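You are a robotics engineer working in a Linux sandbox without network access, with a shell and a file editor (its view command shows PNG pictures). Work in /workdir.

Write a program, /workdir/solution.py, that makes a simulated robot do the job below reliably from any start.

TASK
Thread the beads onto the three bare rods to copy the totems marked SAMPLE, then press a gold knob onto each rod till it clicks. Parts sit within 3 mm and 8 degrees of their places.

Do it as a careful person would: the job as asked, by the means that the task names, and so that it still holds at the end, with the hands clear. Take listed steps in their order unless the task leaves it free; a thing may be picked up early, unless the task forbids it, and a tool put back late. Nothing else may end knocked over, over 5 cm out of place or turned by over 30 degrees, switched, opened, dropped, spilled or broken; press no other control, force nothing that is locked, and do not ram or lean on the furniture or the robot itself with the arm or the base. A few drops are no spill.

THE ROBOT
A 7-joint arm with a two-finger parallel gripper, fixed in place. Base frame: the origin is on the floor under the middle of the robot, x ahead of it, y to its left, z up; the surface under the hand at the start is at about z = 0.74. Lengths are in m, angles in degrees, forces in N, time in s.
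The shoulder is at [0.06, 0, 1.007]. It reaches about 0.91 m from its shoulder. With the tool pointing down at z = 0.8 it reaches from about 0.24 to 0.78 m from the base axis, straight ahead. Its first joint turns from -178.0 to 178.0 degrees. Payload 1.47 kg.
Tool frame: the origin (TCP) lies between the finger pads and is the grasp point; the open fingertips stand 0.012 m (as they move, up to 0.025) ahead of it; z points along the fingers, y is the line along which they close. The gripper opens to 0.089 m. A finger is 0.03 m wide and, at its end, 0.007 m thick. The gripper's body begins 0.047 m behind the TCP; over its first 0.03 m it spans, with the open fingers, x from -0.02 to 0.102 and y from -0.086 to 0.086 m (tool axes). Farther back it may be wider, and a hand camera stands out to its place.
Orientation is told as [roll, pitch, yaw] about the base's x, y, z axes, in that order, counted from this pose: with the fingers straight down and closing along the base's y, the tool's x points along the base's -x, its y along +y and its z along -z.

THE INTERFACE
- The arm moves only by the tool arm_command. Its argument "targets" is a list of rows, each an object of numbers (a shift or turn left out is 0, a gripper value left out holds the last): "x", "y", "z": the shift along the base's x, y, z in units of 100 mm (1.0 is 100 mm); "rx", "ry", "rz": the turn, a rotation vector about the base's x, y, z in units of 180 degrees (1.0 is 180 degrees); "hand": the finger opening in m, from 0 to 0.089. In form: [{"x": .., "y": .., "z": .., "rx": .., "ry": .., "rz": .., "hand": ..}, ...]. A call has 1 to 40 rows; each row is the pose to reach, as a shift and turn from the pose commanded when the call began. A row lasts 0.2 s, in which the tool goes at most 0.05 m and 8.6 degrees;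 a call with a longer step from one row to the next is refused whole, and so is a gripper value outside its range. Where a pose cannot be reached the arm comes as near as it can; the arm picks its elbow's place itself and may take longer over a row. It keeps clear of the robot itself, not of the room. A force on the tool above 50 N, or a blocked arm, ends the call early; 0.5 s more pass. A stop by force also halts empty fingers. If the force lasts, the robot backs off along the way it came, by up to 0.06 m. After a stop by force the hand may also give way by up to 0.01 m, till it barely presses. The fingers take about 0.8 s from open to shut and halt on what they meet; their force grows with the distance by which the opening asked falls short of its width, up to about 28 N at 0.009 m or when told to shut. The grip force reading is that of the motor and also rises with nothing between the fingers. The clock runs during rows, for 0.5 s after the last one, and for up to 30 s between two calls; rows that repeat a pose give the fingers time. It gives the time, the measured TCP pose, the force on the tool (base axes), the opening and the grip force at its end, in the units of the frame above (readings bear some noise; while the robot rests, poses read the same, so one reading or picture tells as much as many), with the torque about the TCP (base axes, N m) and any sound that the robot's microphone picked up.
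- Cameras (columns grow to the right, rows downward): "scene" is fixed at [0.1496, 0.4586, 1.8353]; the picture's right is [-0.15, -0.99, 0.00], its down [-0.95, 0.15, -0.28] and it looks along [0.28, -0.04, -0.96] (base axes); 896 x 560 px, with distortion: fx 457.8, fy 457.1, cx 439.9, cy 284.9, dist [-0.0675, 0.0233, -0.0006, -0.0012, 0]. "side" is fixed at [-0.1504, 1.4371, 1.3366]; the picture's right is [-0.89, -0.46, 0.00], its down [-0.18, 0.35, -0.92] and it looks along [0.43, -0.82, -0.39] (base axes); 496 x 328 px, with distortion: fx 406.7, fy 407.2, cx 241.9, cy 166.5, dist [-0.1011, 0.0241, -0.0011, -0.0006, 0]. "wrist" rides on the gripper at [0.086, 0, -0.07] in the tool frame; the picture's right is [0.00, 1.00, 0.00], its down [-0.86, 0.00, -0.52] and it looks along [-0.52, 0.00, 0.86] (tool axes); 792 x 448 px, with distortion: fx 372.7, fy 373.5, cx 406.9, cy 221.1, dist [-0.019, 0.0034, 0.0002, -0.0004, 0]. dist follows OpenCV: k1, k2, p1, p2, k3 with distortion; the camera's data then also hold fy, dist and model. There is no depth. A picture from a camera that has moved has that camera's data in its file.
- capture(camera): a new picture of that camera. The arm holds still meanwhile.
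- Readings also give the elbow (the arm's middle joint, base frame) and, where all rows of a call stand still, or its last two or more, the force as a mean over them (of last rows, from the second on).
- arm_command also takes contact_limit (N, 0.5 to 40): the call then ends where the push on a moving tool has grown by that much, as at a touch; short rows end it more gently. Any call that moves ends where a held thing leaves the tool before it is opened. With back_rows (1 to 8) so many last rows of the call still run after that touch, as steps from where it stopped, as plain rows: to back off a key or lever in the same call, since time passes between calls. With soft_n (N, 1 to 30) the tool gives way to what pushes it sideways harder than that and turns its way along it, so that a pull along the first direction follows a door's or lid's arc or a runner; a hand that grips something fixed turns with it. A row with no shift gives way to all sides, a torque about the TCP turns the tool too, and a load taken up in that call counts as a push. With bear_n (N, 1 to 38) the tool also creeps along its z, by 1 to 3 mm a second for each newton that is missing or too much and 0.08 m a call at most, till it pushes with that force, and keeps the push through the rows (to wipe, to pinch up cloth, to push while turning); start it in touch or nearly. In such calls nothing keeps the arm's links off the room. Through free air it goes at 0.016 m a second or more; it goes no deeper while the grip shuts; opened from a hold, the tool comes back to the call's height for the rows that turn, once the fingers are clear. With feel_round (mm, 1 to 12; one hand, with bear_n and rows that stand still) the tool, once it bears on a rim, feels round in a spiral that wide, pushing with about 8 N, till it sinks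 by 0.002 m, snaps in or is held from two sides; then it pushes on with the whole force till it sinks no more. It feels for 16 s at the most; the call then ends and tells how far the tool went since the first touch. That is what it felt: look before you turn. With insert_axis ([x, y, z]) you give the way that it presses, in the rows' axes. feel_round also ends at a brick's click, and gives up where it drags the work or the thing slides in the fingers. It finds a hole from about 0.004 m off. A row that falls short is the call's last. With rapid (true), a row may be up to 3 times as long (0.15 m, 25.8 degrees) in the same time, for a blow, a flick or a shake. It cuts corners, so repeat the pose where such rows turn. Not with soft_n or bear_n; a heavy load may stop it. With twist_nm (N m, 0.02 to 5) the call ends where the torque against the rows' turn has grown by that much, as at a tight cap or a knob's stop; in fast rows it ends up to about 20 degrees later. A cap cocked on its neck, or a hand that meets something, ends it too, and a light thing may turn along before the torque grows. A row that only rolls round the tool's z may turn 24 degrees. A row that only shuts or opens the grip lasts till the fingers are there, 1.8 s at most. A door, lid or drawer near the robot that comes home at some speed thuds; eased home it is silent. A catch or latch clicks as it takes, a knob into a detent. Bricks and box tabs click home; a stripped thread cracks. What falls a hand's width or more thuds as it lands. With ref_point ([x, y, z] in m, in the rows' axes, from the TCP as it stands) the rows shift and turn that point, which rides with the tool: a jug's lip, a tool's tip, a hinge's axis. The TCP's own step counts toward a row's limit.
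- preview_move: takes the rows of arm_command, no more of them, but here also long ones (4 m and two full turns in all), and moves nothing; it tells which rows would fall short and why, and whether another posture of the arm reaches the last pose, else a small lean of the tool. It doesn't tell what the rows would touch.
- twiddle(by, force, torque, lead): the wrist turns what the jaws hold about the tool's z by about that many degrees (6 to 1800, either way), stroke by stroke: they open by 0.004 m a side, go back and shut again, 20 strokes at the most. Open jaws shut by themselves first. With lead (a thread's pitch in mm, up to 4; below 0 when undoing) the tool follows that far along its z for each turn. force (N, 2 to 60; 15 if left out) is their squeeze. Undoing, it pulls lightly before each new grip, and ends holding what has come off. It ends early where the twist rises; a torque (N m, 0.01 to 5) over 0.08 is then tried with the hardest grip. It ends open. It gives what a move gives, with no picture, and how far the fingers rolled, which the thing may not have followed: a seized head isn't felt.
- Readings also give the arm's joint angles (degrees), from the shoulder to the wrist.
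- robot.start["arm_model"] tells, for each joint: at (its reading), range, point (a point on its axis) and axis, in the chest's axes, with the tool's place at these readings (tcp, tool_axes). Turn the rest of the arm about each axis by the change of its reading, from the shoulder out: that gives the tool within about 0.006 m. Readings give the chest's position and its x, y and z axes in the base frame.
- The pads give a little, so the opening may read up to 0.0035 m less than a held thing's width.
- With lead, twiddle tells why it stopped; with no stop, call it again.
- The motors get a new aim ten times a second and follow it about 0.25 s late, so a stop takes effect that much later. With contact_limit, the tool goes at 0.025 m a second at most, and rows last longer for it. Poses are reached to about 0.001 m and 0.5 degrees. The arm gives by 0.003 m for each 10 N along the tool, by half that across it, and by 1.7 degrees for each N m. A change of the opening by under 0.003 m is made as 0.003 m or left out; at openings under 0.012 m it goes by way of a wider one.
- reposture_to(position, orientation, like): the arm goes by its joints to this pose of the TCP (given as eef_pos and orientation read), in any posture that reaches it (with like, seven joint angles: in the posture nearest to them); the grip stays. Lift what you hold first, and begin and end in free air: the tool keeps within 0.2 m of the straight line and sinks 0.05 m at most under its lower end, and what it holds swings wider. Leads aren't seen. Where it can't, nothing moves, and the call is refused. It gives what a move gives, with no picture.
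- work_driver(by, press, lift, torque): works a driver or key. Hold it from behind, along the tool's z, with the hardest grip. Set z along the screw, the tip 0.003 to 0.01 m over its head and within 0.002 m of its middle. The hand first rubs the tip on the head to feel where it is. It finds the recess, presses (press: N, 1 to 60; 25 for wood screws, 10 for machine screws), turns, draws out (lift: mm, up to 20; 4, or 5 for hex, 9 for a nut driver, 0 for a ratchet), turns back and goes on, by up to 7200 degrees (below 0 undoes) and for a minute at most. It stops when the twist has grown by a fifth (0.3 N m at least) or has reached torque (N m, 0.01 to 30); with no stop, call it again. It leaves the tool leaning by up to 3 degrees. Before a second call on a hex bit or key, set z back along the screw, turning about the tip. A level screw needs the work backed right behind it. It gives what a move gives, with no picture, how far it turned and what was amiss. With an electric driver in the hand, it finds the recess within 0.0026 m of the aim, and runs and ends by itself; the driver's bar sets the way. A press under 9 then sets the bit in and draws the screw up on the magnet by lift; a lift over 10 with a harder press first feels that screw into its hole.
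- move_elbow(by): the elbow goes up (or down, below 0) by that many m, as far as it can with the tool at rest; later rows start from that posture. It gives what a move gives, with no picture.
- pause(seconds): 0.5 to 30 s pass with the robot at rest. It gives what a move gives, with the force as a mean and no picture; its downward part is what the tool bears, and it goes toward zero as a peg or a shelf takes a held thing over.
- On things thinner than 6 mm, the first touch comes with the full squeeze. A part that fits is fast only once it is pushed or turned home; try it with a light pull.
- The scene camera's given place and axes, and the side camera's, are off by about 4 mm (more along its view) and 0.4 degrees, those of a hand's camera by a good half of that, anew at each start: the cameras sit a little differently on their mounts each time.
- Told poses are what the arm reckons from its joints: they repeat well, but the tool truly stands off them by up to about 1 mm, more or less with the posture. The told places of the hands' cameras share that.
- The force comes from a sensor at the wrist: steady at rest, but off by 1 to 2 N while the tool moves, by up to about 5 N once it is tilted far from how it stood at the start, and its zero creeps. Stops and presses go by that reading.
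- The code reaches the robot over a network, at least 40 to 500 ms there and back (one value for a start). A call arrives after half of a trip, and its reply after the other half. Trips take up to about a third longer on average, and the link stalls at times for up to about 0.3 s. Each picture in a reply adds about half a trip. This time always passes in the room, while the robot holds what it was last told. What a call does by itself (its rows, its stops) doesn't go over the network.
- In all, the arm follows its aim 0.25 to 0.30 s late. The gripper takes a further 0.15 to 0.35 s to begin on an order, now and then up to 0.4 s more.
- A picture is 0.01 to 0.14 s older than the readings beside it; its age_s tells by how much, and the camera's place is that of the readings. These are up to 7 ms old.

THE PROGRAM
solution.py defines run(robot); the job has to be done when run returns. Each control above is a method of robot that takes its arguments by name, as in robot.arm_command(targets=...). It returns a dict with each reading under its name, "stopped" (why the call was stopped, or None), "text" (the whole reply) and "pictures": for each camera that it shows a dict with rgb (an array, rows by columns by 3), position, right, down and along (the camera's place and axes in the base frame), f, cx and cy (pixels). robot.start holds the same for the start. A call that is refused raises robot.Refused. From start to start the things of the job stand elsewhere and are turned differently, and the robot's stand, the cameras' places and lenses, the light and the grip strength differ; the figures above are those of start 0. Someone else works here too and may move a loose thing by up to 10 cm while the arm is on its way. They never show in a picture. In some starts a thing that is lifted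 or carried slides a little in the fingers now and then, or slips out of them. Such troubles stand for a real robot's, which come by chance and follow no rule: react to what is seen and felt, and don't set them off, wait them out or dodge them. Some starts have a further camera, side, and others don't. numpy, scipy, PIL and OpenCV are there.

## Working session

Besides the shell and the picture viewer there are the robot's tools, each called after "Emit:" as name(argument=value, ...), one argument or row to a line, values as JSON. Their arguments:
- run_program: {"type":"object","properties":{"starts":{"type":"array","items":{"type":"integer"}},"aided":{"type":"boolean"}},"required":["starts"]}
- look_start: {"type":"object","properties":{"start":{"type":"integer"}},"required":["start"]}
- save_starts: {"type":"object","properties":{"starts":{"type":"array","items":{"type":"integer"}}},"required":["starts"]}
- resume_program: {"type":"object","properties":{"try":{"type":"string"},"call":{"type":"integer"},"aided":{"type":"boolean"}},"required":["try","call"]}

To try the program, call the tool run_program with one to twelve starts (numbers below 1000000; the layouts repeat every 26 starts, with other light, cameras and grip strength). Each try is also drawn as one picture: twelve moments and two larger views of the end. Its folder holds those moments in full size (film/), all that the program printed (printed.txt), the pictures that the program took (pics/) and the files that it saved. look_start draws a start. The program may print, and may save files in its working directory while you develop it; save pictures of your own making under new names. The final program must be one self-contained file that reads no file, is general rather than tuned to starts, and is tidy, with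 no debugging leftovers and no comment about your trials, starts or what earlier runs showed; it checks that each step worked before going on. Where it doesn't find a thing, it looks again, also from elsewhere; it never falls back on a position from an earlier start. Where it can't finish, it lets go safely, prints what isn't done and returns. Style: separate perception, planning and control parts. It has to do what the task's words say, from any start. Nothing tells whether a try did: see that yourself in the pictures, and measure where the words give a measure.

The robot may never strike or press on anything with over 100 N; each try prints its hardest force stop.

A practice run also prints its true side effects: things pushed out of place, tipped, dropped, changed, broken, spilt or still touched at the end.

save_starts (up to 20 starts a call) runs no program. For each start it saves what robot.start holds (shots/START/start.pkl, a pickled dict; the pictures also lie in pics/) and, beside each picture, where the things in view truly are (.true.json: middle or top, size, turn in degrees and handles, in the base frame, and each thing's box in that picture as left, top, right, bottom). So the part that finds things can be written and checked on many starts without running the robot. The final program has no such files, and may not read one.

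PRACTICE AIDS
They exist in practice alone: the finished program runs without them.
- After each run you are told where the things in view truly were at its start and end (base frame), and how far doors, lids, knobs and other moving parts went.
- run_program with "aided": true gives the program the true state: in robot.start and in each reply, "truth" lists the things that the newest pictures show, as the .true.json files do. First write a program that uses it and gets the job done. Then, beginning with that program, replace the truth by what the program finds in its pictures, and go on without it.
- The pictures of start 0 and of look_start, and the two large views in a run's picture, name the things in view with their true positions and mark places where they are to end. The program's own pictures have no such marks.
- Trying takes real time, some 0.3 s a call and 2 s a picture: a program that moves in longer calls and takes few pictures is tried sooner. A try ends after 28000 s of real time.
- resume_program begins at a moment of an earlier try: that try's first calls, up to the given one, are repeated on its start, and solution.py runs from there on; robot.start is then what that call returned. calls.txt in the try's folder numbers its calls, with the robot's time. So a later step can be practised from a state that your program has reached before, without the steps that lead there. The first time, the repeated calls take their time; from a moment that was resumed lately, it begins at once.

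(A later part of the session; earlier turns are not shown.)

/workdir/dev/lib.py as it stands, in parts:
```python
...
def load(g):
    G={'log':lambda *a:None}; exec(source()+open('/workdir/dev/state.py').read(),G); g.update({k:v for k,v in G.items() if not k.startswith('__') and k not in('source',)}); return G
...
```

Emit:
run_program(
  starts=[171,172,173,174,175,176,177,178,179,180,181,182],
  aided=false,
)

```text
start 171: the program ran to its end; ended at 797 s after 562 calls; force stops 0; side effects: none; picture: runs/031_start171/film.png
truly, at the start (base frame, m): totem base middle [0.48, 0.05, 0.829], turned -90.0 degrees; green bell bead middle [0.633, -0.023, 0.752], turned -52.0 degrees; white ball bead middle [0.318, -0.236, 0.756], turned -178.0 degrees; pink disc bead middle [0.33, -0.061, 0.746], turned 7.0 degrees; yellow barrel bead middle [0.565, 0.005, 0.754], turned 177.0 degrees; blue diamond bead middle [0.356, -0.15, 0.752], turned -56.0 degrees; blue bell bead middle [0.449, 0.251, 0.752], turned 70.0 degrees; yellow disc bead middle [0.572, -0.274, 0.746], turned 61.0 degrees; red ball bead middle [0.564, 0.152, 0.756], turned 127.0 degrees; white disc bead middle [0.486, 0.407, 0.746], turned -180.0 degrees; green barrel bead middle [0.451, 0.486, 0.754], turned -146.0 degrees; pink diamond bead middle [0.436, -0.199, 0.752], turned 16.0 degrees; blue disc bead middle [0.759, -0.011, 0.746], turned 114.0 degrees; orange bell bead middle [0.392, 0.088, 0.752], turned -173.0 degrees; blue barrel bead middle [0.7, 0.135, 0.754], turned -97.0 degrees; white diamond bead middle [0.517, -0.143, 0.752], turned 170.0 degrees
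truly, at the end (base frame, m): totem base middle [0.48, 0.05, 0.829], turned -90.0 degrees; green bell bead middle [0.48, 0.135, 0.772], turned -20.0 degrees; white ball bead middle [0.48, 0.135, 0.8], turned -101.0 degrees; pink disc bead middle [0.48, 0.135, 0.822], turned 48.0 degrees; yellow barrel bead middle [0.48, 0.135, 0.842], turned -167.0 degrees; blue diamond bead middle [0.481, 0.135, 0.868], turned 3.0 degrees; blue bell bead middle [0.48, 0.049, 0.772], turned 41.0 degrees; yellow disc bead middle [0.48, 0.05, 0.79], turned 96.0 degrees; red ball bead middle [0.48, 0.05, 0.812], turned 116.0 degrees; white disc bead middle [0.48, 0.05, 0.834], turned 144.0 degrees; green barrel bead middle [0.481, 0.05, 0.854], turned 179.0 degrees; pink diamond bead middle [0.48, 0.05, 0.88], turned -45.0 degrees; blue disc bead middle [0.48, 0.05, 0.898], turned 123.0 degrees; orange bell bead middle [0.48, -0.035, 0.772], turned -106.0 degrees; blue barrel bead middle [0.48, -0.034, 0.798], turned -156.0 degrees; white diamond bead middle [0.48, -0.035, 0.824], turned 139.0 degrees
All three totems are built and their knobs have clicked.

start 172: the program ran to its end; ended at 997 s after 614 calls; force stops 0; side effects: none; picture: runs/031_start172/film.png
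truly, at the start (base frame, m): totem base middle [0.417, 0.333, 0.829], turned -81.0 degrees; green bell bead middle [0.288, 0.423, 0.752], turned -78.0 degrees; white ball bead middle [0.571, -0.061, 0.756], turned -89.0 degrees; pink disc bead middle [0.543, 0.212, 0.746], turned -179.0 degrees; yellow barrel bead middle [0.254, 0.275, 0.754], turned 75.0 degrees; blue diamond bead middle [0.253, 0.052, 0.752], turned 92.0 degrees; blue bell bead middle [0.413, 0.507, 0.752], turned -175.0 degrees; yellow disc bead middle [0.467, -0.077, 0.746], turned -74.0 degrees; red ball bead middle [0.572, 0.291, 0.756], turned -81.0 degrees; white disc bead middle [0.268, 0.538, 0.746], turned 171.0 degrees; green barrel bead middle [0.317, 0.327, 0.754], turned 177.0 degrees; pink diamond bead middle [0.319, 0.14, 0.752], turned 14.0 degrees; blue disc bead middle [0.69, 0.226, 0.746], turned -161.0 degrees; orange bell bead middle [0.396, 0.007, 0.752], turned 120.0 degrees; blue barrel bead middle [0.521, 0.655, 0.754], turned -143.0 degrees; white diamond bead middle [0.529, 0.034, 0.752], turned 109.0 degrees
truly, at the end (base frame, m): totem base middle [0.417, 0.333, 0.829], turned -81.0 degrees; green bell bead middle [0.404, 0.416, 0.772], turned -93.0 degrees; white ball bead middle [0.404, 0.416, 0.8], turned -29.0 degrees; pink disc bead middle [0.405, 0.417, 0.822], turned -153.0 degrees; yellow barrel bead middle [0.404, 0.417, 0.842], turned 70.0 degrees; blue diamond bead middle [0.404, 0.417, 0.868], turned 128.0 degrees; blue bell bead middle [0.417, 0.333, 0.772], turned 136.0 degrees; yellow disc bead middle [0.416, 0.333, 0.79], turned -13.0 degrees; red ball bead middle [0.417, 0.332, 0.812], turned -68.0 degrees; white disc bead middle [0.417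, 0.332, 0.834], turned 143.0 degrees; green barrel bead middle [0.417, 0.333, 0.854], turned 121.0 degrees; pink diamond bead middle [0.417, 0.332, 0.88], turned 30.0 degrees; blue disc bead middle [0.417, 0.332, 0.898], turned -139.0 degrees; orange bell bead middle [0.431, 0.248, 0.772], turned 84.0 degrees; blue barrel bead middle [0.431, 0.248, 0.798], turned -96.0 degrees; white diamond bead middle [0.43, 0.249, 0.824], turned 57.0 degrees
All three totems are built and their knobs have clicked.

start 173: the program ran to its end; ended at 876 s after 551 calls; force stops 0; side effects: none; picture: runs/031_start173/film.png
truly, at the start (base frame, m): totem base middle [0.378, 0.516, 0.829], turned -108.0 degrees; green bell bead middle [0.323, 0.681, 0.752], turned -26.0 degrees; white ball bead middle [0.555, 0.496, 0.756], turned 40.0 degrees; pink disc bead middle [0.709, 0.168, 0.746], turned 46.0 degrees; yellow barrel bead middle [0.631, 0.231, 0.754], turned 135.0 degrees; blue diamond bead middle [0.183, 0.376, 0.752], turned -8.0 degrees; blue bell bead middle [-0.04, 0.591, 0.752], turned -101.0 degrees; yellow disc bead middle [0.483, 0.306, 0.746], turned 66.0 degrees; red ball bead middle [0.259, 0.33, 0.756], turned -104.0 degrees; white disc bead middle [0.119, 0.482, 0.746], turned 38.0 degrees; green barrel bead middle [0.335, 0.312, 0.754], turned 176.0 degrees; pink diamond bead middle [0.578, 0.174, 0.752], turned -22.0 degrees; blue disc bead middle [0.648, 0.392, 0.746], turned 168.0 degrees; orange bell bead middle [0.387, 0.242, 0.752], turned -102.0 degrees; blue barrel bead middle [0.169, 0.604, 0.754], turned -105.0 degrees; white diamond bead middle [0.556, 0.269, 0.752], turned -52.0 degrees
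truly, at the end (base frame, m): totem base middle [0.378, 0.516, 0.829], turned -108.0 degrees; green bell bead middle [0.404, 0.596, 0.772], turned -60.0 degrees; white ball bead middle [0.404, 0.597, 0.8], turned 52.0 degrees; pink disc bead middle [0.403, 0.597, 0.822], turned 92.0 degrees; yellow barrel bead middle [0.404, 0.597, 0.842], turned 173.0 degrees; blue diamond bead middle [0.404, 0.597, 0.868], turned 40.0 degrees; blue bell bead middle [0.377, 0.516, 0.772], turned -140.0 degrees; yellow disc bead middle [0.378, 0.516, 0.79], turned 93.0 degrees; red ball bead middle [0.378, 0.516, 0.812], turned -112.0 degrees; white disc bead middle [0.377, 0.516, 0.834], turned 12.0 degrees; green barrel bead middle [0.377, 0.516, 0.854], turned -178.0 degrees; pink diamond bead middle [0.378, 0.516, 0.88], turned 19.0 degrees; blue disc bead middle [0.378, 0.516, 0.898], turned -167.0 degrees; orange bell bead middle [0.352, 0.435, 0.772], turned -115.0 degrees; blue barrel bead middle [0.351, 0.436, 0.798], turned -163.0 degrees; white diamond bead middle [0.352, 0.435, 0.824], turned -53.0 degrees
All three totems are built and their knobs have clicked.

start 174: the program ran to its end; ended at 739 s after 538 calls; force stops 0; side effects: none; picture: runs/031_start174/film.png
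truly, at the start (base frame, m): totem base middle [0.441, 0.213, 0.829], turned -92.0 degrees; green bell bead middle [0.482, 0.384, 0.752], turned 3.0 degrees; white ball bead middle [0.473, -0.13, 0.756], turned -120.0 degrees; pink disc bead middle [0.332, 0.075, 0.746], turned -100.0 degrees; yellow barrel bead middle [0.255, 0.014, 0.754], turned -52.0 degrees; blue diamond bead middle [0.25, 0.099, 0.752], turned -60.0 degrees; blue bell bead middle [0.55, 0.364, 0.752], turned 9.0 degrees; yellow disc bead middle [0.537, 0.142, 0.746], turned -5.0 degrees; red ball bead middle [0.394, 0.532, 0.756], turned 163.0 degrees; white disc bead middle [0.266, 0.35, 0.746], turned 49.0 degrees; green barrel bead middle [0.617, 0.09, 0.754], turned 25.0 degrees; pink diamond bead middle [0.463, 0.022, 0.752], turned -95.0 degrees; blue disc bead middle [0.756, -0.031, 0.746], turned 61.0 degrees; orange bell bead middle [0.266, 0.227, 0.752], turned 27.0 degrees; blue barrel bead middle [0.628, 0.43, 0.754], turned -19.0 degrees; white diamond bead middle [0.397, -0.097, 0.752], turned 99.0 degrees
truly, at the end (base frame, m): totem base middle [0.441, 0.213, 0.829], turned -92.0 degrees; green bell bead middle [0.445, 0.298, 0.772], turned 0.0 degrees; white ball bead middle [0.445, 0.298, 0.8], turned -62.0 degrees; pink disc bead middle [0.445, 0.299, 0.822], turned -64.0 degrees; yellow barrel bead middle [0.445, 0.298, 0.842], turned -19.0 degrees; blue diamond bead middle [0.445, 0.298, 0.868], turned -50.0 degrees; blue bell bead middle [0.441, 0.213, 0.772], turned -1.0 degrees; yellow disc bead middle [0.441, 0.213, 0.79], turned 8.0 degrees; red ball bead middle [0.441, 0.214, 0.812], turned 169.0 degrees; white disc bead middle [0.441, 0.214, 0.834], turned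 18.0 degrees; green barrel bead middle [0.441, 0.214, 0.854], turned 41.0 degrees; pink diamond bead middle [0.442, 0.213, 0.88], turned -69.0 degrees; blue disc bead middle [0.441, 0.214, 0.898], turned 92.0 degrees; orange bell bead middle [0.438, 0.129, 0.772], turned -74.0 degrees; blue barrel bead middle [0.438, 0.129, 0.798], turned -29.0 degrees; white diamond bead middle [0.437, 0.129, 0.824], turned 60.0 degrees
All three totems are built and their knobs have clicked.

start 175: the program ran to its end; ended at 796 s after 529 calls; force stops 0; side effects: none; picture: runs/031_start175/film.png
truly, at the start (base frame, m): totem base middle [0.53, 0.1, 0.829], turned -90.0 degrees; green bell bead middle [0.549, 0.317, 0.752], turned -136.0 degrees; white ball bead middle [0.82, -0.044, 0.756], turned 117.0 degrees; pink disc bead middle [0.489, -0.271, 0.746], turned -100.0 degrees; yellow barrel bead middle [0.481, -0.113, 0.754], turned 102.0 degrees; blue diamond bead middle [0.544, -0.064, 0.752], turned 175.0 degrees; blue bell bead middle [0.649, 0.3, 0.752], turned -57.0 degrees; yellow disc bead middle [0.59, -0.288, 0.746], turned -69.0 degrees; red ball bead middle [0.328, 0.407, 0.756], turned -71.0 degrees; white disc bead middle [0.655, 0.503, 0.746], turned -99.0 degrees; green barrel bead middle [0.606, 0.04, 0.754], turned 3.0 degrees; pink diamond bead middle [0.423, -0.049, 0.752], turned 89.0 degrees; blue disc bead middle [0.444, 0.144, 0.746], turned -5.0 degrees; orange bell bead middle [0.685, -0.197, 0.752], turned -63.0 degrees; blue barrel bead middle [0.618, 0.172, 0.754], turned -122.0 degrees; white diamond bead middle [0.578, -0.15, 0.752], turned 62.0 degrees
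truly, at the end (base frame, m): totem base middle [0.53, 0.1, 0.829], turned -90.0 degrees; green bell bead middle [0.53, 0.185, 0.772], turned -135.0 degrees; white ball bead middle [0.53, 0.185, 0.8], turned 135.0 degrees; pink disc bead middle [0.53, 0.185, 0.822], turned -31.0 degrees; yellow barrel bead middle [0.53, 0.185, 0.842], turned 141.0 degrees; blue diamond bead middle [0.53, 0.185, 0.868], turned -140.0 degrees; blue bell bead middle [0.53, 0.1, 0.772], turned -69.0 degrees; yellow disc bead middle [0.53, 0.1, 0.79], turned -25.0 degrees; red ball bead middle [0.53, 0.1, 0.812], turned -113.0 degrees; white disc bead middle [0.53, 0.1, 0.834], turned -129.0 degrees; green barrel bead middle [0.53, 0.1, 0.854], turned 22.0 degrees; pink diamond bead middle [0.53, 0.1, 0.88], turned 112.0 degrees; blue disc bead middle [0.53, 0.101, 0.898], turned 1.0 degrees; orange bell bead middle [0.53, 0.015, 0.772], turned -105.0 degrees; blue barrel bead middle [0.53, 0.015, 0.798], turned -149.0 degrees; white diamond bead middle [0.53, 0.015, 0.824], turned 21.0 degrees
All three totems are built and their knobs have clicked.

start 176: the program ran to its end; ended at 832 s after 547 calls; force stops 0; side effects: none; picture: runs/031_start176/film.png
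truly, at the start (base frame, m): totem base middle [0.381, 0.305, 0.829], turned 49.0 degrees; green bell bead middle [0.435, 0.517, 0.752], turned 87.0 degrees; white ball bead middle [0.746, 0.281, 0.756], turned -52.0 degrees; pink disc bead middle [0.51, -0.027, 0.746], turned 122.0 degrees; yellow barrel bead middle [0.493, 0.079, 0.754], turned 114.0 degrees; blue diamond bead middle [0.483, 0.228, 0.752], turned 129.0 degrees; blue bell bead middle [0.329, 0.488, 0.752], turned -74.0 degrees; yellow disc bead middle [0.626, 0.411, 0.746], turned -136.0 degrees; red ball bead middle [0.268, 0.446, 0.756], turned -42.0 degrees; white disc bead middle [0.133, 0.422, 0.746], turned 131.0 degrees; green barrel bead middle [0.089, 0.499, 0.754], turned 141.0 degrees; pink diamond bead middle [0.522, 0.292, 0.752], turned 98.0 degrees; blue disc bead middle [0.566, 0.461, 0.746], turned -45.0 degrees; orange bell bead middle [0.6, 0.129, 0.752], turned 1.0 degrees; blue barrel bead middle [0.226, 0.573, 0.754], turned -79.0 degrees; white diamond bead middle [0.393, 0.085, 0.752], turned -118.0 degrees
truly, at the end (base frame, m): totem base middle [0.381, 0.305, 0.829], turned 49.0 degrees; green bell bead middle [0.325, 0.241, 0.772], turned 21.0 degrees; white ball bead middle [0.325, 0.241, 0.8], turned -37.0 degrees; pink disc bead middle [0.326, 0.241, 0.822], turned 135.0 degrees; yellow barrel bead middle [0.325, 0.241, 0.842], turned 116.0 degrees; blue diamond bead middle [0.326, 0.241, 0.868], turned 143.0 degrees; blue bell bead middle [0.38, 0.305, 0.772], turned -91.0 degrees; yellow disc bead middle [0.381, 0.304, 0.79], turned -123.0 degrees; red ball bead middle [0.38, 0.305, 0.812], turned -60.0 degrees; white disc bead middle [0.381, 0.304, 0.834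], turned 96.0 degrees; green barrel bead middle [0.381, 0.305, 0.854], turned 101.0 degrees; pink diamond bead middle [0.38, 0.305, 0.88], turned 109.0 degrees; blue disc bead middle [0.381, 0.305, 0.898], turned -43.0 degrees; orange bell bead middle [0.437, 0.369, 0.772], turned 34.0 degrees; blue barrel bead middle [0.437, 0.369, 0.798], turned -101.0 degrees; white diamond bead middle [0.437, 0.369, 0.824], turned -86.0 degrees
All three totems are built and their knobs have clicked.

start 177: the program ran to its end; ended at 836 s after 568 calls; force stops 0; side effects: none; picture: runs/031_start177/film.png
truly, at the start (base frame, m): totem base middle [0.48, 0.05, 0.829], turned -90.0 degrees; green bell bead middle [0.341, 0.067, 0.752], turned -14.0 degrees; white ball bead middle [0.406, -0.146, 0.756], turned -45.0 degrees; pink disc bead middle [0.308, -0.013, 0.746], turned -117.0 degrees; yellow barrel bead middle [0.56, -0.045, 0.754], turned -125.0 degrees; blue diamond bead middle [0.398, -0.026, 0.752], turned 9.0 degrees; blue bell bead middle [0.328, 0.309, 0.752], turned -37.0 degrees; yellow disc bead middle [0.806, -0.16, 0.746], turned -79.0 degrees; red ball bead middle [0.495, 0.318, 0.756], turned -48.0 degrees; white disc bead middle [0.321, 0.455, 0.746], turned 133.0 degrees; green barrel bead middle [0.39, 0.166, 0.754], turned -172.0 degrees; pink diamond bead middle [0.543, -0.23, 0.752], turned -75.0 degrees; blue disc bead middle [0.691, -0.153, 0.746], turned -21.0 degrees; orange bell bead middle [0.273, -0.242, 0.752], turned -99.0 degrees; blue barrel bead middle [0.392, 0.508, 0.754], turned -89.0 degrees; white diamond bead middle [0.313, -0.167, 0.752], turned -80.0 degrees
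truly, at the end (base frame, m): totem base middle [0.48, 0.05, 0.829], turned -90.0 degrees; green bell bead middle [0.479, 0.135, 0.772], turned 2.0 degrees; white ball bead middle [0.48, 0.135, 0.8], turned 10.0 degrees; pink disc bead middle [0.48, 0.134, 0.822], turned -98.0 degrees; yellow barrel bead middle [0.48, 0.135, 0.842], turned -105.0 degrees; blue diamond bead middle [0.48, 0.135, 0.868], turned 76.0 degrees; blue bell bead middle [0.479, 0.05, 0.772], turned -76.0 degrees; yellow disc bead middle [0.48, 0.049, 0.79], turned -50.0 degrees; red ball bead middle [0.48, 0.049, 0.812], turned -70.0 degrees; white disc bead middle [0.48, 0.049, 0.834], turned 82.0 degrees; green barrel bead middle [0.48, 0.051, 0.854], turned 65.0 degrees; pink diamond bead middle [0.48, 0.05, 0.88], turned -48.0 degrees; blue disc bead middle [0.48, 0.05, 0.898], turned -2.0 degrees; orange bell bead middle [0.48, -0.035, 0.772], turned -101.0 degrees; blue barrel bead middle [0.48, -0.035, 0.798], turned 169.0 degrees; white diamond bead middle [0.48, -0.035, 0.824], turned -97.0 degrees
All three totems are built and their knobs have clicked.

start 178: the program ran to its end; ended at 923 s after 568 calls; force stops 0; side effects: none; picture: runs/031_start178/film.png
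truly, at the start (base frame, m): totem base middle [0.732, -0.118, 0.829], turned -3.0 degrees; green bell bead middle [0.496, -0.074, 0.752], turned 6.0 degrees; white ball bead middle [0.805, -0.285, 0.756], turned 20.0 degrees; pink disc bead middle [0.347, -0.337, 0.746], turned 91.0 degrees; yellow barrel bead middle [0.583, -0.032, 0.754], turned 116.0 degrees; blue diamond bead middle [0.373, -0.079, 0.752], turned 14.0 degrees; blue bell bead middle [0.596, 0.037, 0.752], turned 34.0 degrees; yellow disc bead middle [0.564, -0.469, 0.746], turned -56.0 degrees; red ball bead middle [0.65, 0.205, 0.756], turned -58.0 degrees; white disc bead middle [0.372, 0.122, 0.746], turned -22.0 degrees; green barrel bead middle [0.501, 0.378, 0.754], turned 24.0 degrees; pink diamond bead middle [0.688, -0.439, 0.752], turned 152.0 degrees; blue disc bead middle [0.603, -0.37, 0.746], turned -45.0 degrees; orange bell bead middle [0.485, -0.297, 0.752], turned 20.0 degrees; blue barrel bead middle [0.675, 0.113, 0.754], turned 51.0 degrees; white diamond bead middle [0.501, -0.14, 0.752], turned 3.0 degrees
truly, at the end (base frame, m): totem base middle [0.732, -0.118, 0.829], turned -3.0 degrees; green bell bead middle [0.818, -0.121, 0.772], turned -82.0 degrees; white ball bead middle [0.817, -0.122, 0.8], turned 15.0 degrees; pink disc bead middle [0.817, -0.122, 0.822], turned 28.0 degrees; yellow barrel bead middle [0.817, -0.121, 0.842], turned 155.0 degrees; blue diamond bead middle [0.818, -0.122, 0.868], turned 79.0 degrees; blue bell bead middle [0.732, -0.118, 0.772], turned 27.0 degrees; yellow disc bead middle [0.732, -0.118, 0.79], turned -24.0 degrees; red ball bead middle [0.732, -0.118, 0.812], turned -86.0 degrees; white disc bead middle [0.732,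 -0.118, 0.834], turned 21.0 degrees; green barrel bead middle [0.733, -0.117, 0.854], turned -23.0 degrees; pink diamond bead middle [0.732, -0.118, 0.88], turned 176.0 degrees; blue disc bead middle [0.732, -0.117, 0.898], turned -21.0 degrees; orange bell bead middle [0.648, -0.113, 0.772], turned 19.0 degrees; blue barrel bead middle [0.647, -0.113, 0.798], turned 47.0 degrees; white diamond bead middle [0.648, -0.113, 0.824], turned -21.0 degrees
All three totems are built and their knobs have clicked.

start 179: the program ran to its end; ended at 1002 s after 534 calls; force stops 0; side effects: none; picture: runs/031_start179/film.png
truly, at the start (base frame, m): totem base middle [0.499, 0.266, 0.829], turned -52.0 degrees; green bell bead middle [0.36, 0.162, 0.752], turned -45.0 degrees; white ball bead middle [0.784, 0.074, 0.756], turned -119.0 degrees; pink disc bead middle [0.513, -0.022, 0.746], turned -137.0 degrees; yellow barrel bead middle [0.416, 0.217, 0.754], turned 61.0 degrees; blue diamond bead middle [0.585, 0.013, 0.752], turned -37.0 degrees; blue bell bead middle [0.325, 0.373, 0.752], turned 107.0 degrees; yellow disc bead middle [0.58, -0.1, 0.746], turned 123.0 degrees; red ball bead middle [0.307, 0.68, 0.756], turned 147.0 degrees; white disc bead middle [0.557, 0.373, 0.746], turned 117.0 degrees; green barrel bead middle [0.41, 0.426, 0.754], turned -91.0 degrees; pink diamond bead middle [0.82, 0.232, 0.752], turned 46.0 degrees; blue disc bead middle [0.693, 0.393, 0.746], turned -3.0 degrees; orange bell bead middle [0.632, -0.042, 0.752], turned -35.0 degrees; blue barrel bead middle [0.123, 0.43, 0.754], turned -11.0 degrees; white diamond bead middle [0.639, 0.157, 0.752], turned -21.0 degrees
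truly, at the end (base frame, m): totem base middle [0.499, 0.266, 0.829], turned -52.0 degrees; green bell bead middle [0.447, 0.333, 0.772], turned 5.0 degrees; white ball bead middle [0.447, 0.333, 0.8], turned -130.0 degrees; pink disc bead middle [0.447, 0.334, 0.822], turned -46.0 degrees; yellow barrel bead middle [0.448, 0.333, 0.842], turned 69.0 degrees; blue diamond bead middle [0.448, 0.334, 0.868], turned -42.0 degrees; blue bell bead middle [0.499, 0.266, 0.772], turned 87.0 degrees; yellow disc bead middle [0.499, 0.266, 0.79], turned 166.0 degrees; red ball bead middle [0.499, 0.266, 0.812], turned 113.0 degrees; white disc bead middle [0.499, 0.267, 0.834], turned 109.0 degrees; green barrel bead middle [0.499, 0.266, 0.854], turned -113.0 degrees; pink diamond bead middle [0.499, 0.266, 0.88], turned 61.0 degrees; blue disc bead middle [0.499, 0.266, 0.898], turned -3.0 degrees; orange bell bead middle [0.552, 0.199, 0.772], turned -30.0 degrees; blue barrel bead middle [0.551, 0.198, 0.798], turned -73.0 degrees; white diamond bead middle [0.551, 0.199, 0.824], turned -14.0 degrees
All three totems are built and their knobs have clicked.

start 180: the program ran to its end; ended at 877 s after 539 calls; force stops 0; side effects: none; picture: runs/031_start180/film.png
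truly, at the start (base frame, m): totem base middle [0.53, 0.1, 0.829], turned -90.0 degrees; green bell bead middle [0.631, 0.264, 0.752], turned 32.0 degrees; white ball bead middle [0.558, -0.097, 0.756], turned -115.0 degrees; pink disc bead middle [0.541, -0.204, 0.746], turned -129.0 degrees; yellow barrel bead middle [0.369, 0.107, 0.754], turned -126.0 degrees; blue diamond bead middle [0.306, 0.082, 0.752], turned -92.0 degrees; blue bell bead middle [0.506, 0.375, 0.752], turned -140.0 degrees; yellow disc bead middle [0.773, -0.08, 0.746], turned 123.0 degrees; red ball bead middle [0.627, 0.412, 0.756], turned -83.0 degrees; white disc bead middle [0.339, 0.378, 0.746], turned 144.0 degrees; green barrel bead middle [0.609, 0.106, 0.754], turned 39.0 degrees; pink diamond bead middle [0.719, 0.075, 0.752], turned 24.0 degrees; blue disc bead middle [0.722, -0.186, 0.746], turned 87.0 degrees; orange bell bead middle [0.412, -0.029, 0.752], turned 177.0 degrees; blue barrel bead middle [0.492, 0.297, 0.754], turned 123.0 degrees; white diamond bead middle [0.439, -0.118, 0.752], turned 124.0 degrees
truly, at the end (base frame, m): totem base middle [0.53, 0.1, 0.829], turned -90.0 degrees; green bell bead middle [0.53, 0.184, 0.772], turned 44.0 degrees; white ball bead middle [0.53, 0.185, 0.8], turned -63.0 degrees; pink disc bead middle [0.53, 0.185, 0.822], turned -69.0 degrees; yellow barrel bead middle [0.53, 0.185, 0.842], turned -127.0 degrees; blue diamond bead middle [0.53, 0.185, 0.868], turned -68.0 degrees; blue bell bead middle [0.53, 0.1, 0.772], turned -174.0 degrees; yellow disc bead middle [0.53, 0.101, 0.79], turned 141.0 degrees; red ball bead middle [0.53, 0.099, 0.812], turned -111.0 degrees; white disc bead middle [0.53, 0.1, 0.834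], turned 102.0 degrees; green barrel bead middle [0.53, 0.1, 0.854], turned 43.0 degrees; pink diamond bead middle [0.53, 0.1, 0.88], turned 28.0 degrees; blue disc bead middle [0.531, 0.1, 0.898], turned 114.0 degrees; orange bell bead middle [0.53, 0.016, 0.772], turned 125.0 degrees; blue barrel bead middle [0.53, 0.015, 0.798], turned 45.0 degrees; white diamond bead middle [0.53, 0.015, 0.824], turned 88.0 degrees
All three totems are built and their knobs have clicked.

start 181: the program ran to its end; ended at 727 s after 522 calls; force stops 0; side effects: none; picture: runs/031_start181/film.png
truly, at the start (base frame, m): totem base middle [0.343, 0.368, 0.829], turned -43.0 degrees; green bell bead middle [0.169, 0.363, 0.752], turned 11.0 degrees; white ball bead middle [0.553, 0.201, 0.756], turned -49.0 degrees; pink disc bead middle [0.469, 0.081, 0.746], turned 64.0 degrees; yellow barrel bead middle [0.491, 0.263, 0.754], turned -58.0 degrees; blue diamond bead middle [0.304, 0.207, 0.752], turned -64.0 degrees; blue bell bead middle [0.107, 0.504, 0.752], turned 170.0 degrees; yellow disc bead middle [0.513, 0.146, 0.746], turned -45.0 degrees; red ball bead middle [0.306, 0.654, 0.756], turned -149.0 degrees; white disc bead middle [0.051, 0.658, 0.746], turned -27.0 degrees; green barrel bead middle [0.25, 0.576, 0.754], turned -118.0 degrees; pink diamond bead middle [0.482, 0.359, 0.752], turned -57.0 degrees; blue disc bead middle [0.572, 0.434, 0.746], turned -139.0 degrees; orange bell bead middle [0.42, 0.184, 0.752], turned -11.0 degrees; blue barrel bead middle [0.191, 0.679, 0.754], turned 103.0 degrees; white diamond bead middle [0.5, 0.508, 0.752], turned 92.0 degrees
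truly, at the end (base frame, m): totem base middle [0.343, 0.368, 0.829], turned -43.0 degrees; green bell bead middle [0.281, 0.425, 0.772], turned 21.0 degrees; white ball bead middle [0.281, 0.425, 0.8], turned 3.0 degrees; pink disc bead middle [0.28, 0.425, 0.822], turned 133.0 degrees; yellow barrel bead middle [0.28, 0.426, 0.842], turned -26.0 degrees; blue diamond bead middle [0.281, 0.425, 0.868], turned -25.0 degrees; blue bell bead middle [0.343, 0.368, 0.772], turned 136.0 degrees; yellow disc bead middle [0.343, 0.368, 0.79], turned -7.0 degrees; red ball bead middle [0.342, 0.368, 0.812], turned 152.0 degrees; white disc bead middle [0.343, 0.368, 0.834], turned -67.0 degrees; green barrel bead middle [0.342, 0.368, 0.854], turned -137.0 degrees; pink diamond bead middle [0.342, 0.368, 0.88], turned -47.0 degrees; blue disc bead middle [0.343, 0.368, 0.898], turned -126.0 degrees; orange bell bead middle [0.406, 0.31, 0.772], turned -23.0 degrees; blue barrel bead middle [0.405, 0.31, 0.798], turned 68.0 degrees; white diamond bead middle [0.405, 0.31, 0.824], turned 55.0 degrees
All three totems are built and their knobs have clicked.

start 182: the program ran to its end; ended at 745 s after 546 calls; force stops 0; side effects: none; picture: runs/031_start182/film.png
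truly, at the start (base frame, m): totem base middle [0.259, 0.347, 0.829], turned 81.0 degrees; green bell bead middle [0.644, 0.306, 0.752], turned -106.0 degrees; white ball bead middle [0.432, 0.081, 0.756], turned -72.0 degrees; pink disc bead middle [0.447, -0.084, 0.746], turned -81.0 degrees; yellow barrel bead middle [0.484, 0.329, 0.754], turned -8.0 degrees; blue diamond bead middle [0.575, 0.196, 0.752], turned 24.0 degrees; blue bell bead middle [0.333, 0.736, 0.752], turned -78.0 degrees; yellow disc bead middle [0.565, -0.019, 0.746], turned -13.0 degrees; red ball bead middle [0.254, 0.547, 0.756], turned -101.0 degrees; white disc bead middle [0.486, 0.581, 0.746], turned 5.0 degrees; green barrel bead middle [0.393, 0.305, 0.754], turned -90.0 degrees; pink diamond bead middle [0.267, 0.04, 0.752], turned -62.0 degrees; blue disc bead middle [0.709, 0.171, 0.746], turned 121.0 degrees; orange bell bead middle [0.379, 0.379, 0.752], turned 54.0 degrees; blue barrel bead middle [0.627, 0.481, 0.754], turned 74.0 degrees; white diamond bead middle [0.487, 0.195, 0.752], turned -71.0 degrees
truly, at the end (base frame, m): totem base middle [0.259, 0.347, 0.829], turned 81.0 degrees; green bell bead middle [0.273, 0.431, 0.772], turned -80.0 degrees; white ball bead middle [0.273, 0.431, 0.8], turned -17.0 degrees; pink disc bead middle [0.272, 0.431, 0.822], turned -6.0 degrees; yellow barrel bead middle [0.273, 0.431, 0.842], turned 17.0 degrees; blue diamond bead middle [0.273, 0.431, 0.868], turned 67.0 degrees; blue bell bead middle [0.259, 0.347, 0.772], turned -85.0 degrees; yellow disc bead middle [0.259, 0.348, 0.79], turned 49.0 degrees; red ball bead middle [0.259, 0.347, 0.812], turned -106.0 degrees; white disc bead middle [0.259, 0.348, 0.834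], turned 9.0 degrees; green barrel bead middle [0.259, 0.348, 0.854], turned -72.0 degrees; pink diamond bead middle [0.259, 0.347, 0.88], turned -13.0 degrees; blue disc bead middle [0.259, 0.347, 0.898], turned 165.0 degrees; orange bell bead middle [0.246, 0.264, 0.772], turned 61.0 degrees; blue barrel bead middle [0.245, 0.264, 0.798], turned 127.0 degrees; white diamond bead middle [0.246, 0.264, 0.824], turned -43.0 degrees
All three totems are built and their knobs have clicked.
```

```bash
cd /workdir && ls runs/031_start171 runs/031_start171/film; head -5 runs/031_start171/calls.txt | cut -c1-300; for s in $(seq 171 182); do echo "== $s snaps $(grep -c -i 'snap' runs/031_start$s/calls.txt) thuds $(grep -c -i thud runs/031_start$s/calls.txt) leaves $(grep -c -i -E 'left the|leaves|slipped' runs/031_start$s/calls.txt)"; done
```

```text
runs/031_start171:
calls.txt
film
film.png
pics
printed.txt
solution.py

runs/031_start171/film:
00_0s.png
01_40s.png
02_77s.png
03_114s.png
04_144s.png
05_201s.png
06_250s.png
07_346s.png
08_426s.png
09_589s.png
10_691s.png
11_797s.png
1 1.6 s arm_command
2 5.8 s arm_command
3 7.1 s reposture_to
4 7.1 s capture
5 9.6 s arm_command
== 171 snaps 0 thuds 0 leaves 0
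== 172 snaps 0 thuds 0 leaves 0
== 173 snaps 0 thuds 0 leaves 0
== 174 snaps 0 thuds 0 leaves 0
== 175 snaps 0 thuds 0 leaves 0
== 176 snaps 0 thuds 0 leaves 0
== 177 snaps 0 thuds 0 leaves 0
== 178 snaps 0 thuds 0 leaves 0
== 179 snaps 0 thuds 0 leaves 0
== 180 snaps 0 thuds 0 leaves 0
== 181 snaps 0 thuds 0 leaves 0
== 182 snaps 0 thuds 0 leaves 0
```

View /workdir/runs/031_start176/film.png

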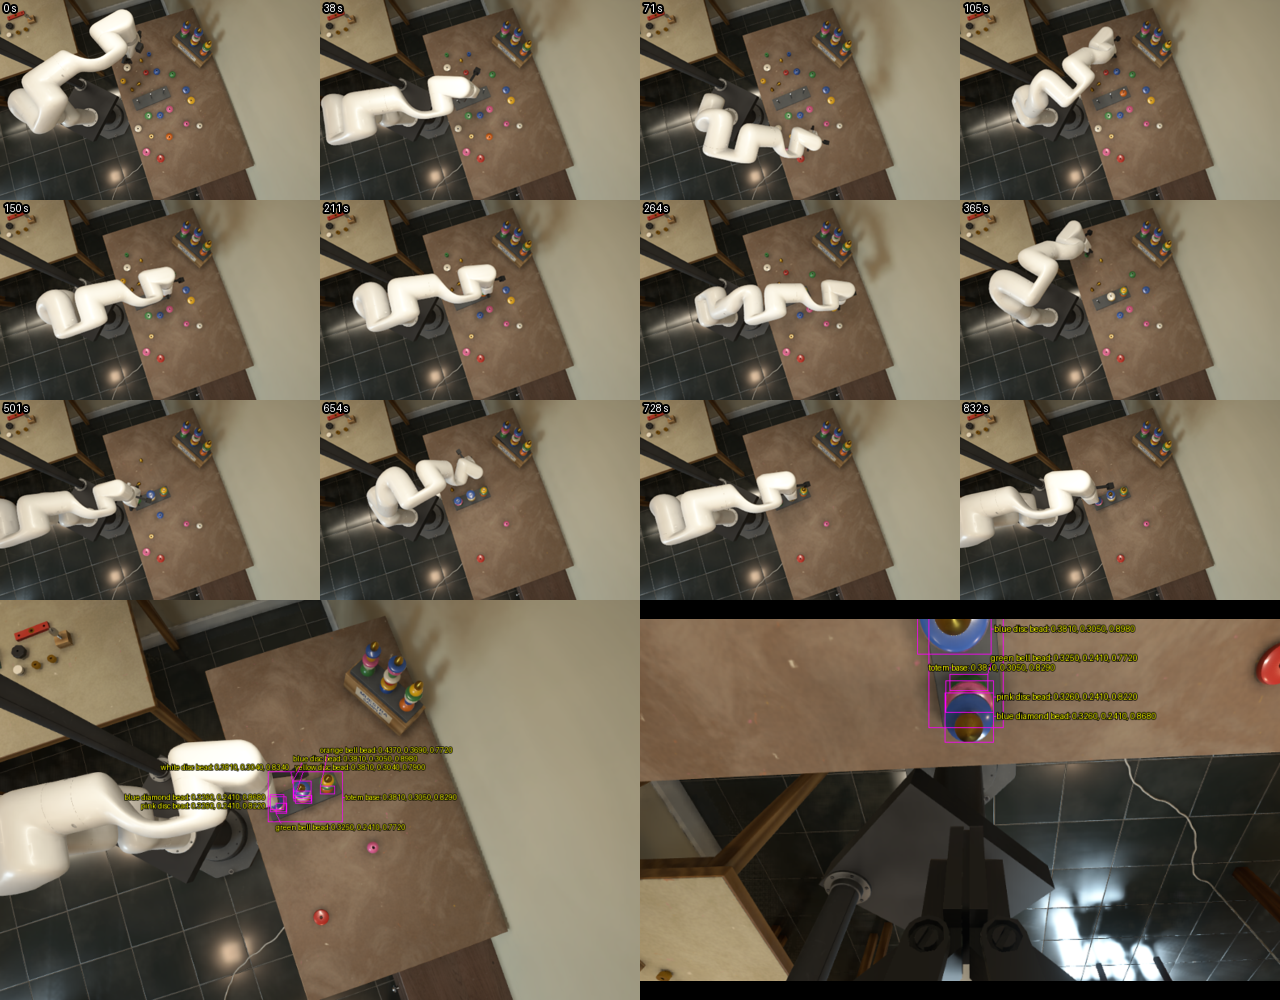

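View /workdir/runs/031_start178/film.png

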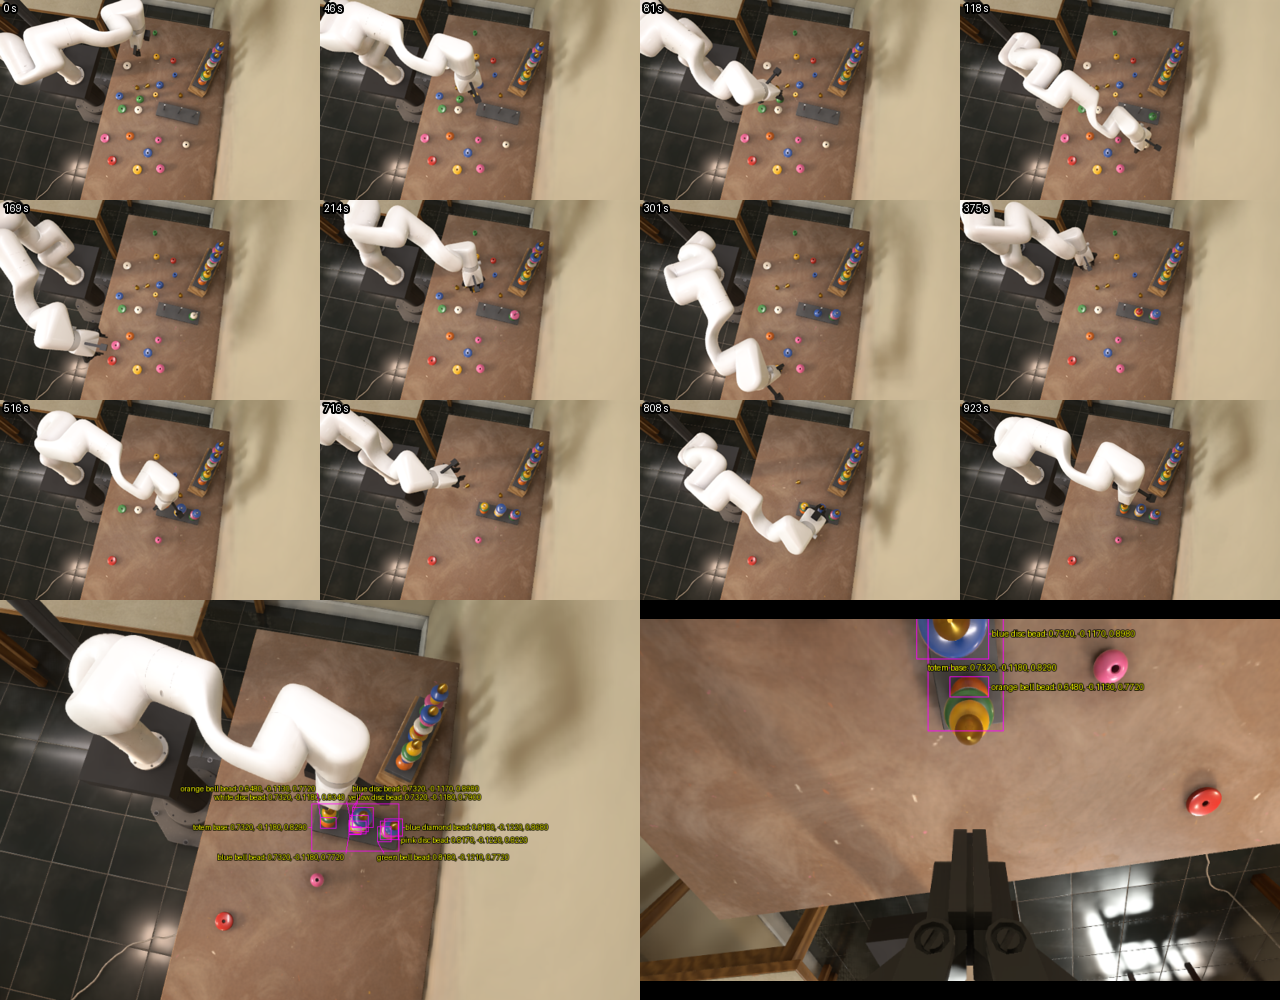

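Emit:
look_start(
  start=182,
)

```text
clock: 0.0
eef_pos: [0.2361, 0.3375, 0.9996]
orientation: [0.0, 0.0, 0.0]
ft_force: [0.0, 0.0, 0.0]
torque: [0.0, 0.0, 0.0]
gripper_width: 0.0889
grip_force: 0.0
joint angles: [59.1, -18.3, 3.0, 130.1, 1.0, 68.2, -118.4]
elbow: [0.0359, -0.0351, 1.302]
chest position: [-0.0, 0.0001, 1.0071]
chest axes: [[1.0, 0.0, 0.0], [0.0, 1.0, 0.0], [0.0, 0.0, 1.0]]
pictures: runs/032_start182/pics/000_scene.png, runs/032_start182/pics/000_wrist.png, runs/032_start182/pics/000_side.png
```

```bash
cd /workdir && ls runs/031_start171/pics | tail -5; ls runs/031_start171/pics | wc -l; python3 -c "
from PIL import Image
print(Image.open('runs/031_start171/film/11_797s.png').size)"; ls shots | tr '\n' ' '; cat shots/0/pics/000_scene.true.json | head -c 1500; grep -rn -i -E "either way|reversed|mirror|symmetr" dev tmp/*.py old 2>/dev/null | head
```

```text
585_wrist.png
593_wrist.json
593_wrist.png
604_wrist.json
604_wrist.png
248
(640, 400)
0 1 10 11 12 13 14 15 16 17 18 19 2 20 21 22 23 24 25 3 4 5 6 7 8 9 {"time_s": 0.0, "things": [{"name": "totem base", "centre": [0.259, 0.347, 0.829], "size": [0.25, 0.08, 0.178], "yaw": 81.0, "tilt": 0, "foot_top_z": [0.74, 0.918], "box": [425, 344, 532, 379]}, {"name": "green bell bead", "centre": [0.644, 0.306, 0.752], "size": [0.048, 0.048, 0.024], "yaw": -106.0, "tilt": 0, "foot_top_z": [0.74, 0.764], "box": [457, 204, 476, 221]}, {"name": "white ball bead", "centre": [0.432, 0.081, 0.756], "size": [0.039, 0.039, 0.032], "yaw": -72.0, "tilt": 0, "foot_top_z": [0.74, 0.772], "box": [563, 267, 579, 272]}, {"name": "pink disc bead", "centre": [0.447, -0.084, 0.746], "size": [0.052, 0.052, 0.012], "yaw": -81.0, "tilt": 0, "foot_top_z": [0.74, 0.752], "box": [621, 251, 641, 268]}, {"name": "yellow barrel bead",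 "centre": [0.484, 0.329, 0.754], "size": [0.03, 0.03, 0.028], "yaw": -8.0, "tilt": 0, "foot_top_z": [0.74, 0.768], "box": [463, 263, 475, 277]}, {"name": "blue diamond bead", "centre": [0.575, 0.196, 0.752], "size": [0.045, 0.045, 0.024], "yaw": 24.0, "tilt": 0, "foot_top_z": [0.74, 0.764], "box": [506, 220, 523, 238]}, {"name": "blue bell bead", "centre": [0.333, 0.736, 0.752], "size": [0.048, 0.048, 0.024], "yaw": -78.0, "tilt": 0, "foot_top_z": [0.74, 0.764], "box": [302, 346, 323, 367]}, {"name": "yellow disc bead", "centre": [0.565, -0.019, 0.746], "size": [0.052, 0.052, 0.012], "yaw": -13.0, "tilt": 0, "foot_top_z": [0.74, 0.752], "box": [585, 213, 605, 232]}, {"name": "red ball bead", "centre": [0.254, 0.547, 0.756], "size": [0.
```

View /workdir/runs/032_start182/pics/000_scene.png

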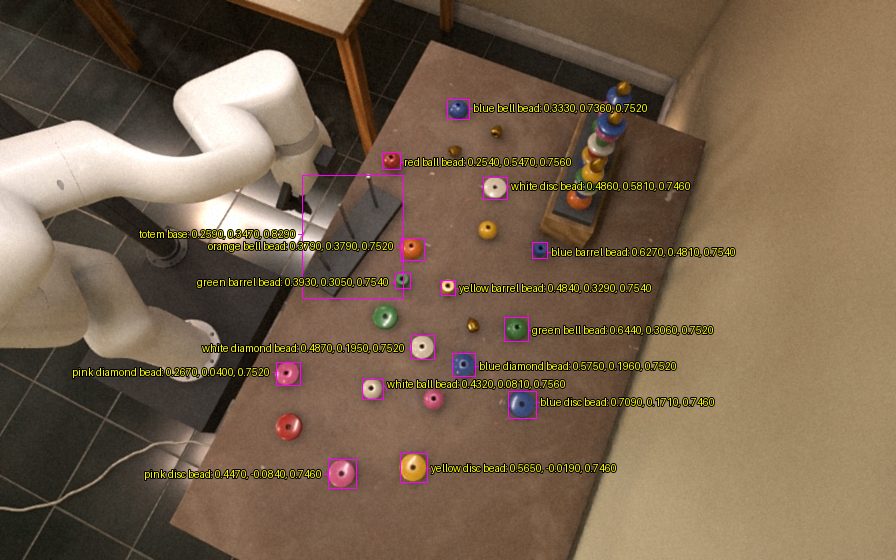

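```bash
cd /workdir && python3 - <<'E'
import json,glob
for s in range(26):
    d=json.load(open(f'shots/{s}/pics/000_scene.true.json'))
    b=[t for t in d['things'] if t['name']=='totem base']
    print(s, b[0]['centre'] if b else None, b[0]['yaw'] if b else None, [k for k in d if k not in('things','time_s')], set(k for t in d['things'] for k in t))
E
```

```text
0 [0.259, 0.347, 0.829] 81.0 [] {'name', 'yaw', 'foot_top_z', 'tilt', 'size', 'box', 'centre'}
1 [0.269, 0.481, 0.829] -45.0 [] {'name', 'yaw', 'foot_top_z', 'tilt', 'size', 'box', 'centre'}
2 [0.34, 0.481, 0.829] -45.0 [] {'name', 'yaw', 'foot_top_z', 'tilt', 'size', 'box', 'centre'}
3 [0.386, 0.49, 0.829] -137.0 [] {'name', 'yaw', 'foot_top_z', 'tilt', 'size', 'box', 'centre'}
4 [0.475, 0.042, 0.829] -89.0 [] {'name', 'yaw', 'foot_top_z', 'tilt', 'size', 'box', 'centre'}
5 [0.437, 0.3, 0.829] -88.0 [] {'name', 'yaw', 'foot_top_z', 'tilt', 'size', 'box', 'centre'}
6 [0.398, 0.375, 0.829] 121.0 [] {'name', 'yaw', 'foot_top_z', 'tilt', 'size', 'box', 'centre'}
7 [0.539, 0.088, 0.829] -89.0 [] {'name', 'yaw', 'foot_top_z', 'tilt', 'size', 'box', 'centre'}
8 [0.737, 0.215, 0.829] -136.0 [] {'name', 'yaw', 'foot_top_z', 'tilt', 'size', 'box', 'centre'}
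9 [0.398, 0.411, 0.829] 133.0 [] {'name', 'yaw', 'foot_top_z', 'tilt', 'size', 'box', 'centre'}
10 [0.27, 0.457, 0.829] -39.0 [] {'name', 'yaw', 'foot_top_z', 'tilt', 'size', 'box', 'centre'}
11 [0.508, 0.167, 0.829] -99.0 [] {'name', 'yaw', 'foot_top_z', 'tilt', 'size', 'box', 'centre'}
12 [0.298, 0.351, 0.829] -133.0 [] {'name', 'yaw', 'foot_top_z', 'tilt', 'size', 'box', 'centre'}
13 [0.464, 0.124, 0.829] 176.0 [] {'name', 'yaw', 'foot_top_z', 'tilt', 'size', 'box', 'centre'}
14 [0.556, -0.026, 0.829] 5.0 [] {'name', 'yaw', 'foot_top_z', 'tilt', 'size', 'box', 'centre'}
15 [0.48, 0.05, 0.829] -90.0 [] {'name', 'yaw', 'foot_top_z', 'tilt', 'size', 'box', 'centre'}
16 [0.417, 0.333, 0.829] -81.0 [] {'name', 'yaw', 'foot_top_z', 'tilt', 'size', 'box', 'centre'}
17 [0.377, 0.516, 0.829] -108.0 [] {'name', 'yaw', 'foot_top_z', 'tilt', 'size', 'box', 'centre'}
18 [0.441, 0.213, 0.829] -92.0 [] {'name', 'yaw', 'foot_top_z', 'tilt', 'size', 'box', 'centre'}
19 [0.53, 0.1, 0.829] -90.0 [] {'name', 'yaw', 'foot_top_z', 'tilt', 'size', 'box', 'centre'}
20 [0.381, 0.305, 0.829] 49.0 [] {'name', 'yaw', 'foot_top_z', 'tilt', 'size', 'box', 'centre'}
21 [0.48, 0.05, 0.829] -90.0 [] {'name', 'yaw', 'foot_top_z', 'tilt', 'size', 'box', 'centre'}
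22 [0.732, -0.118, 0.829] -3.0 [] {'name', 'yaw', 'foot_top_z', 'tilt', 'size', 'box', 'centre'}
23 [0.499, 0.266, 0.829] -52.0 [] {'name', 'yaw', 'foot_top_z', 'tilt', 'size', 'box', 'centre'}
24 [0.53, 0.1, 0.829] -90.0 [] {'name', 'yaw', 'foot_top_z', 'tilt', 'size', 'box', 'centre'}
25 [0.343, 0.368, 0.829] -43.0 [] {'name', 'yaw', 'foot_top_z', 'tilt', 'size', 'box', 'centre'}
```

```bash
cd /workdir && cat runs/031_start*/calls.txt | awk '{$1="";$2="";print}' | sort | uniq -c | sort -rn | head; cat runs/031_start171/pics/604_wrist.json; ls runs/031_start171/pics | head -30 | tr '\n' ' '
python3 - <<'E'
from PIL import Image, ImageDraw
import glob
W=Image.new('RGB',(1920,1600))
for i,s in enumerate(range(171,183)):
    f=sorted(glob.glob(f'/workdir/runs/031_start{s}/film/*.png'))[-1]
    im=Image.open(f).convert('RGB'); ImageDraw.Draw(im).text((4,20),str(s),fill='yellow')
    W.paste(im,(640*(i%3),400*(i//3)))
W.save('/workdir/tmp/ends031.png')
E
```

```text
   5093   s arm_command
   1444   s capture
     81   s reposture_to
{"position": [0.5668, -0.0425, 1.0292], "right": [-0.0882, -0.9961, -0.0012], "down": [-0.854, 0.075, 0.5148], "along": [-0.5127, 0.0464, -0.8573], "f": 372.7, "cx": 406.9, "cy": 221.1, "fy": 373.5, "dist": [-0.019, 0.0034, 0.0002, -0.0004, 0], "model": "radial", "age_s": 0.122}000_scene.json 000_scene.png 000_side.json 000_side.png 000_wrist.json 000_wrist.png 005_wrist.json 005_wrist.png 007_wrist.json 007_wrist.png 011_wrist.json 011_wrist.png 013_wrist.json 013_wrist.png 016_wrist.json 016_wrist.png 018_wrist.json 018_wrist.png 021_wrist.json 021_wrist.png 026_wrist.json 026_wrist.png 030_wrist.json 030_wrist.png 034_wrist.json 034_wrist.png 038_wrist.json 038_wrist.png 041_wrist.json 041_wrist.png 
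```

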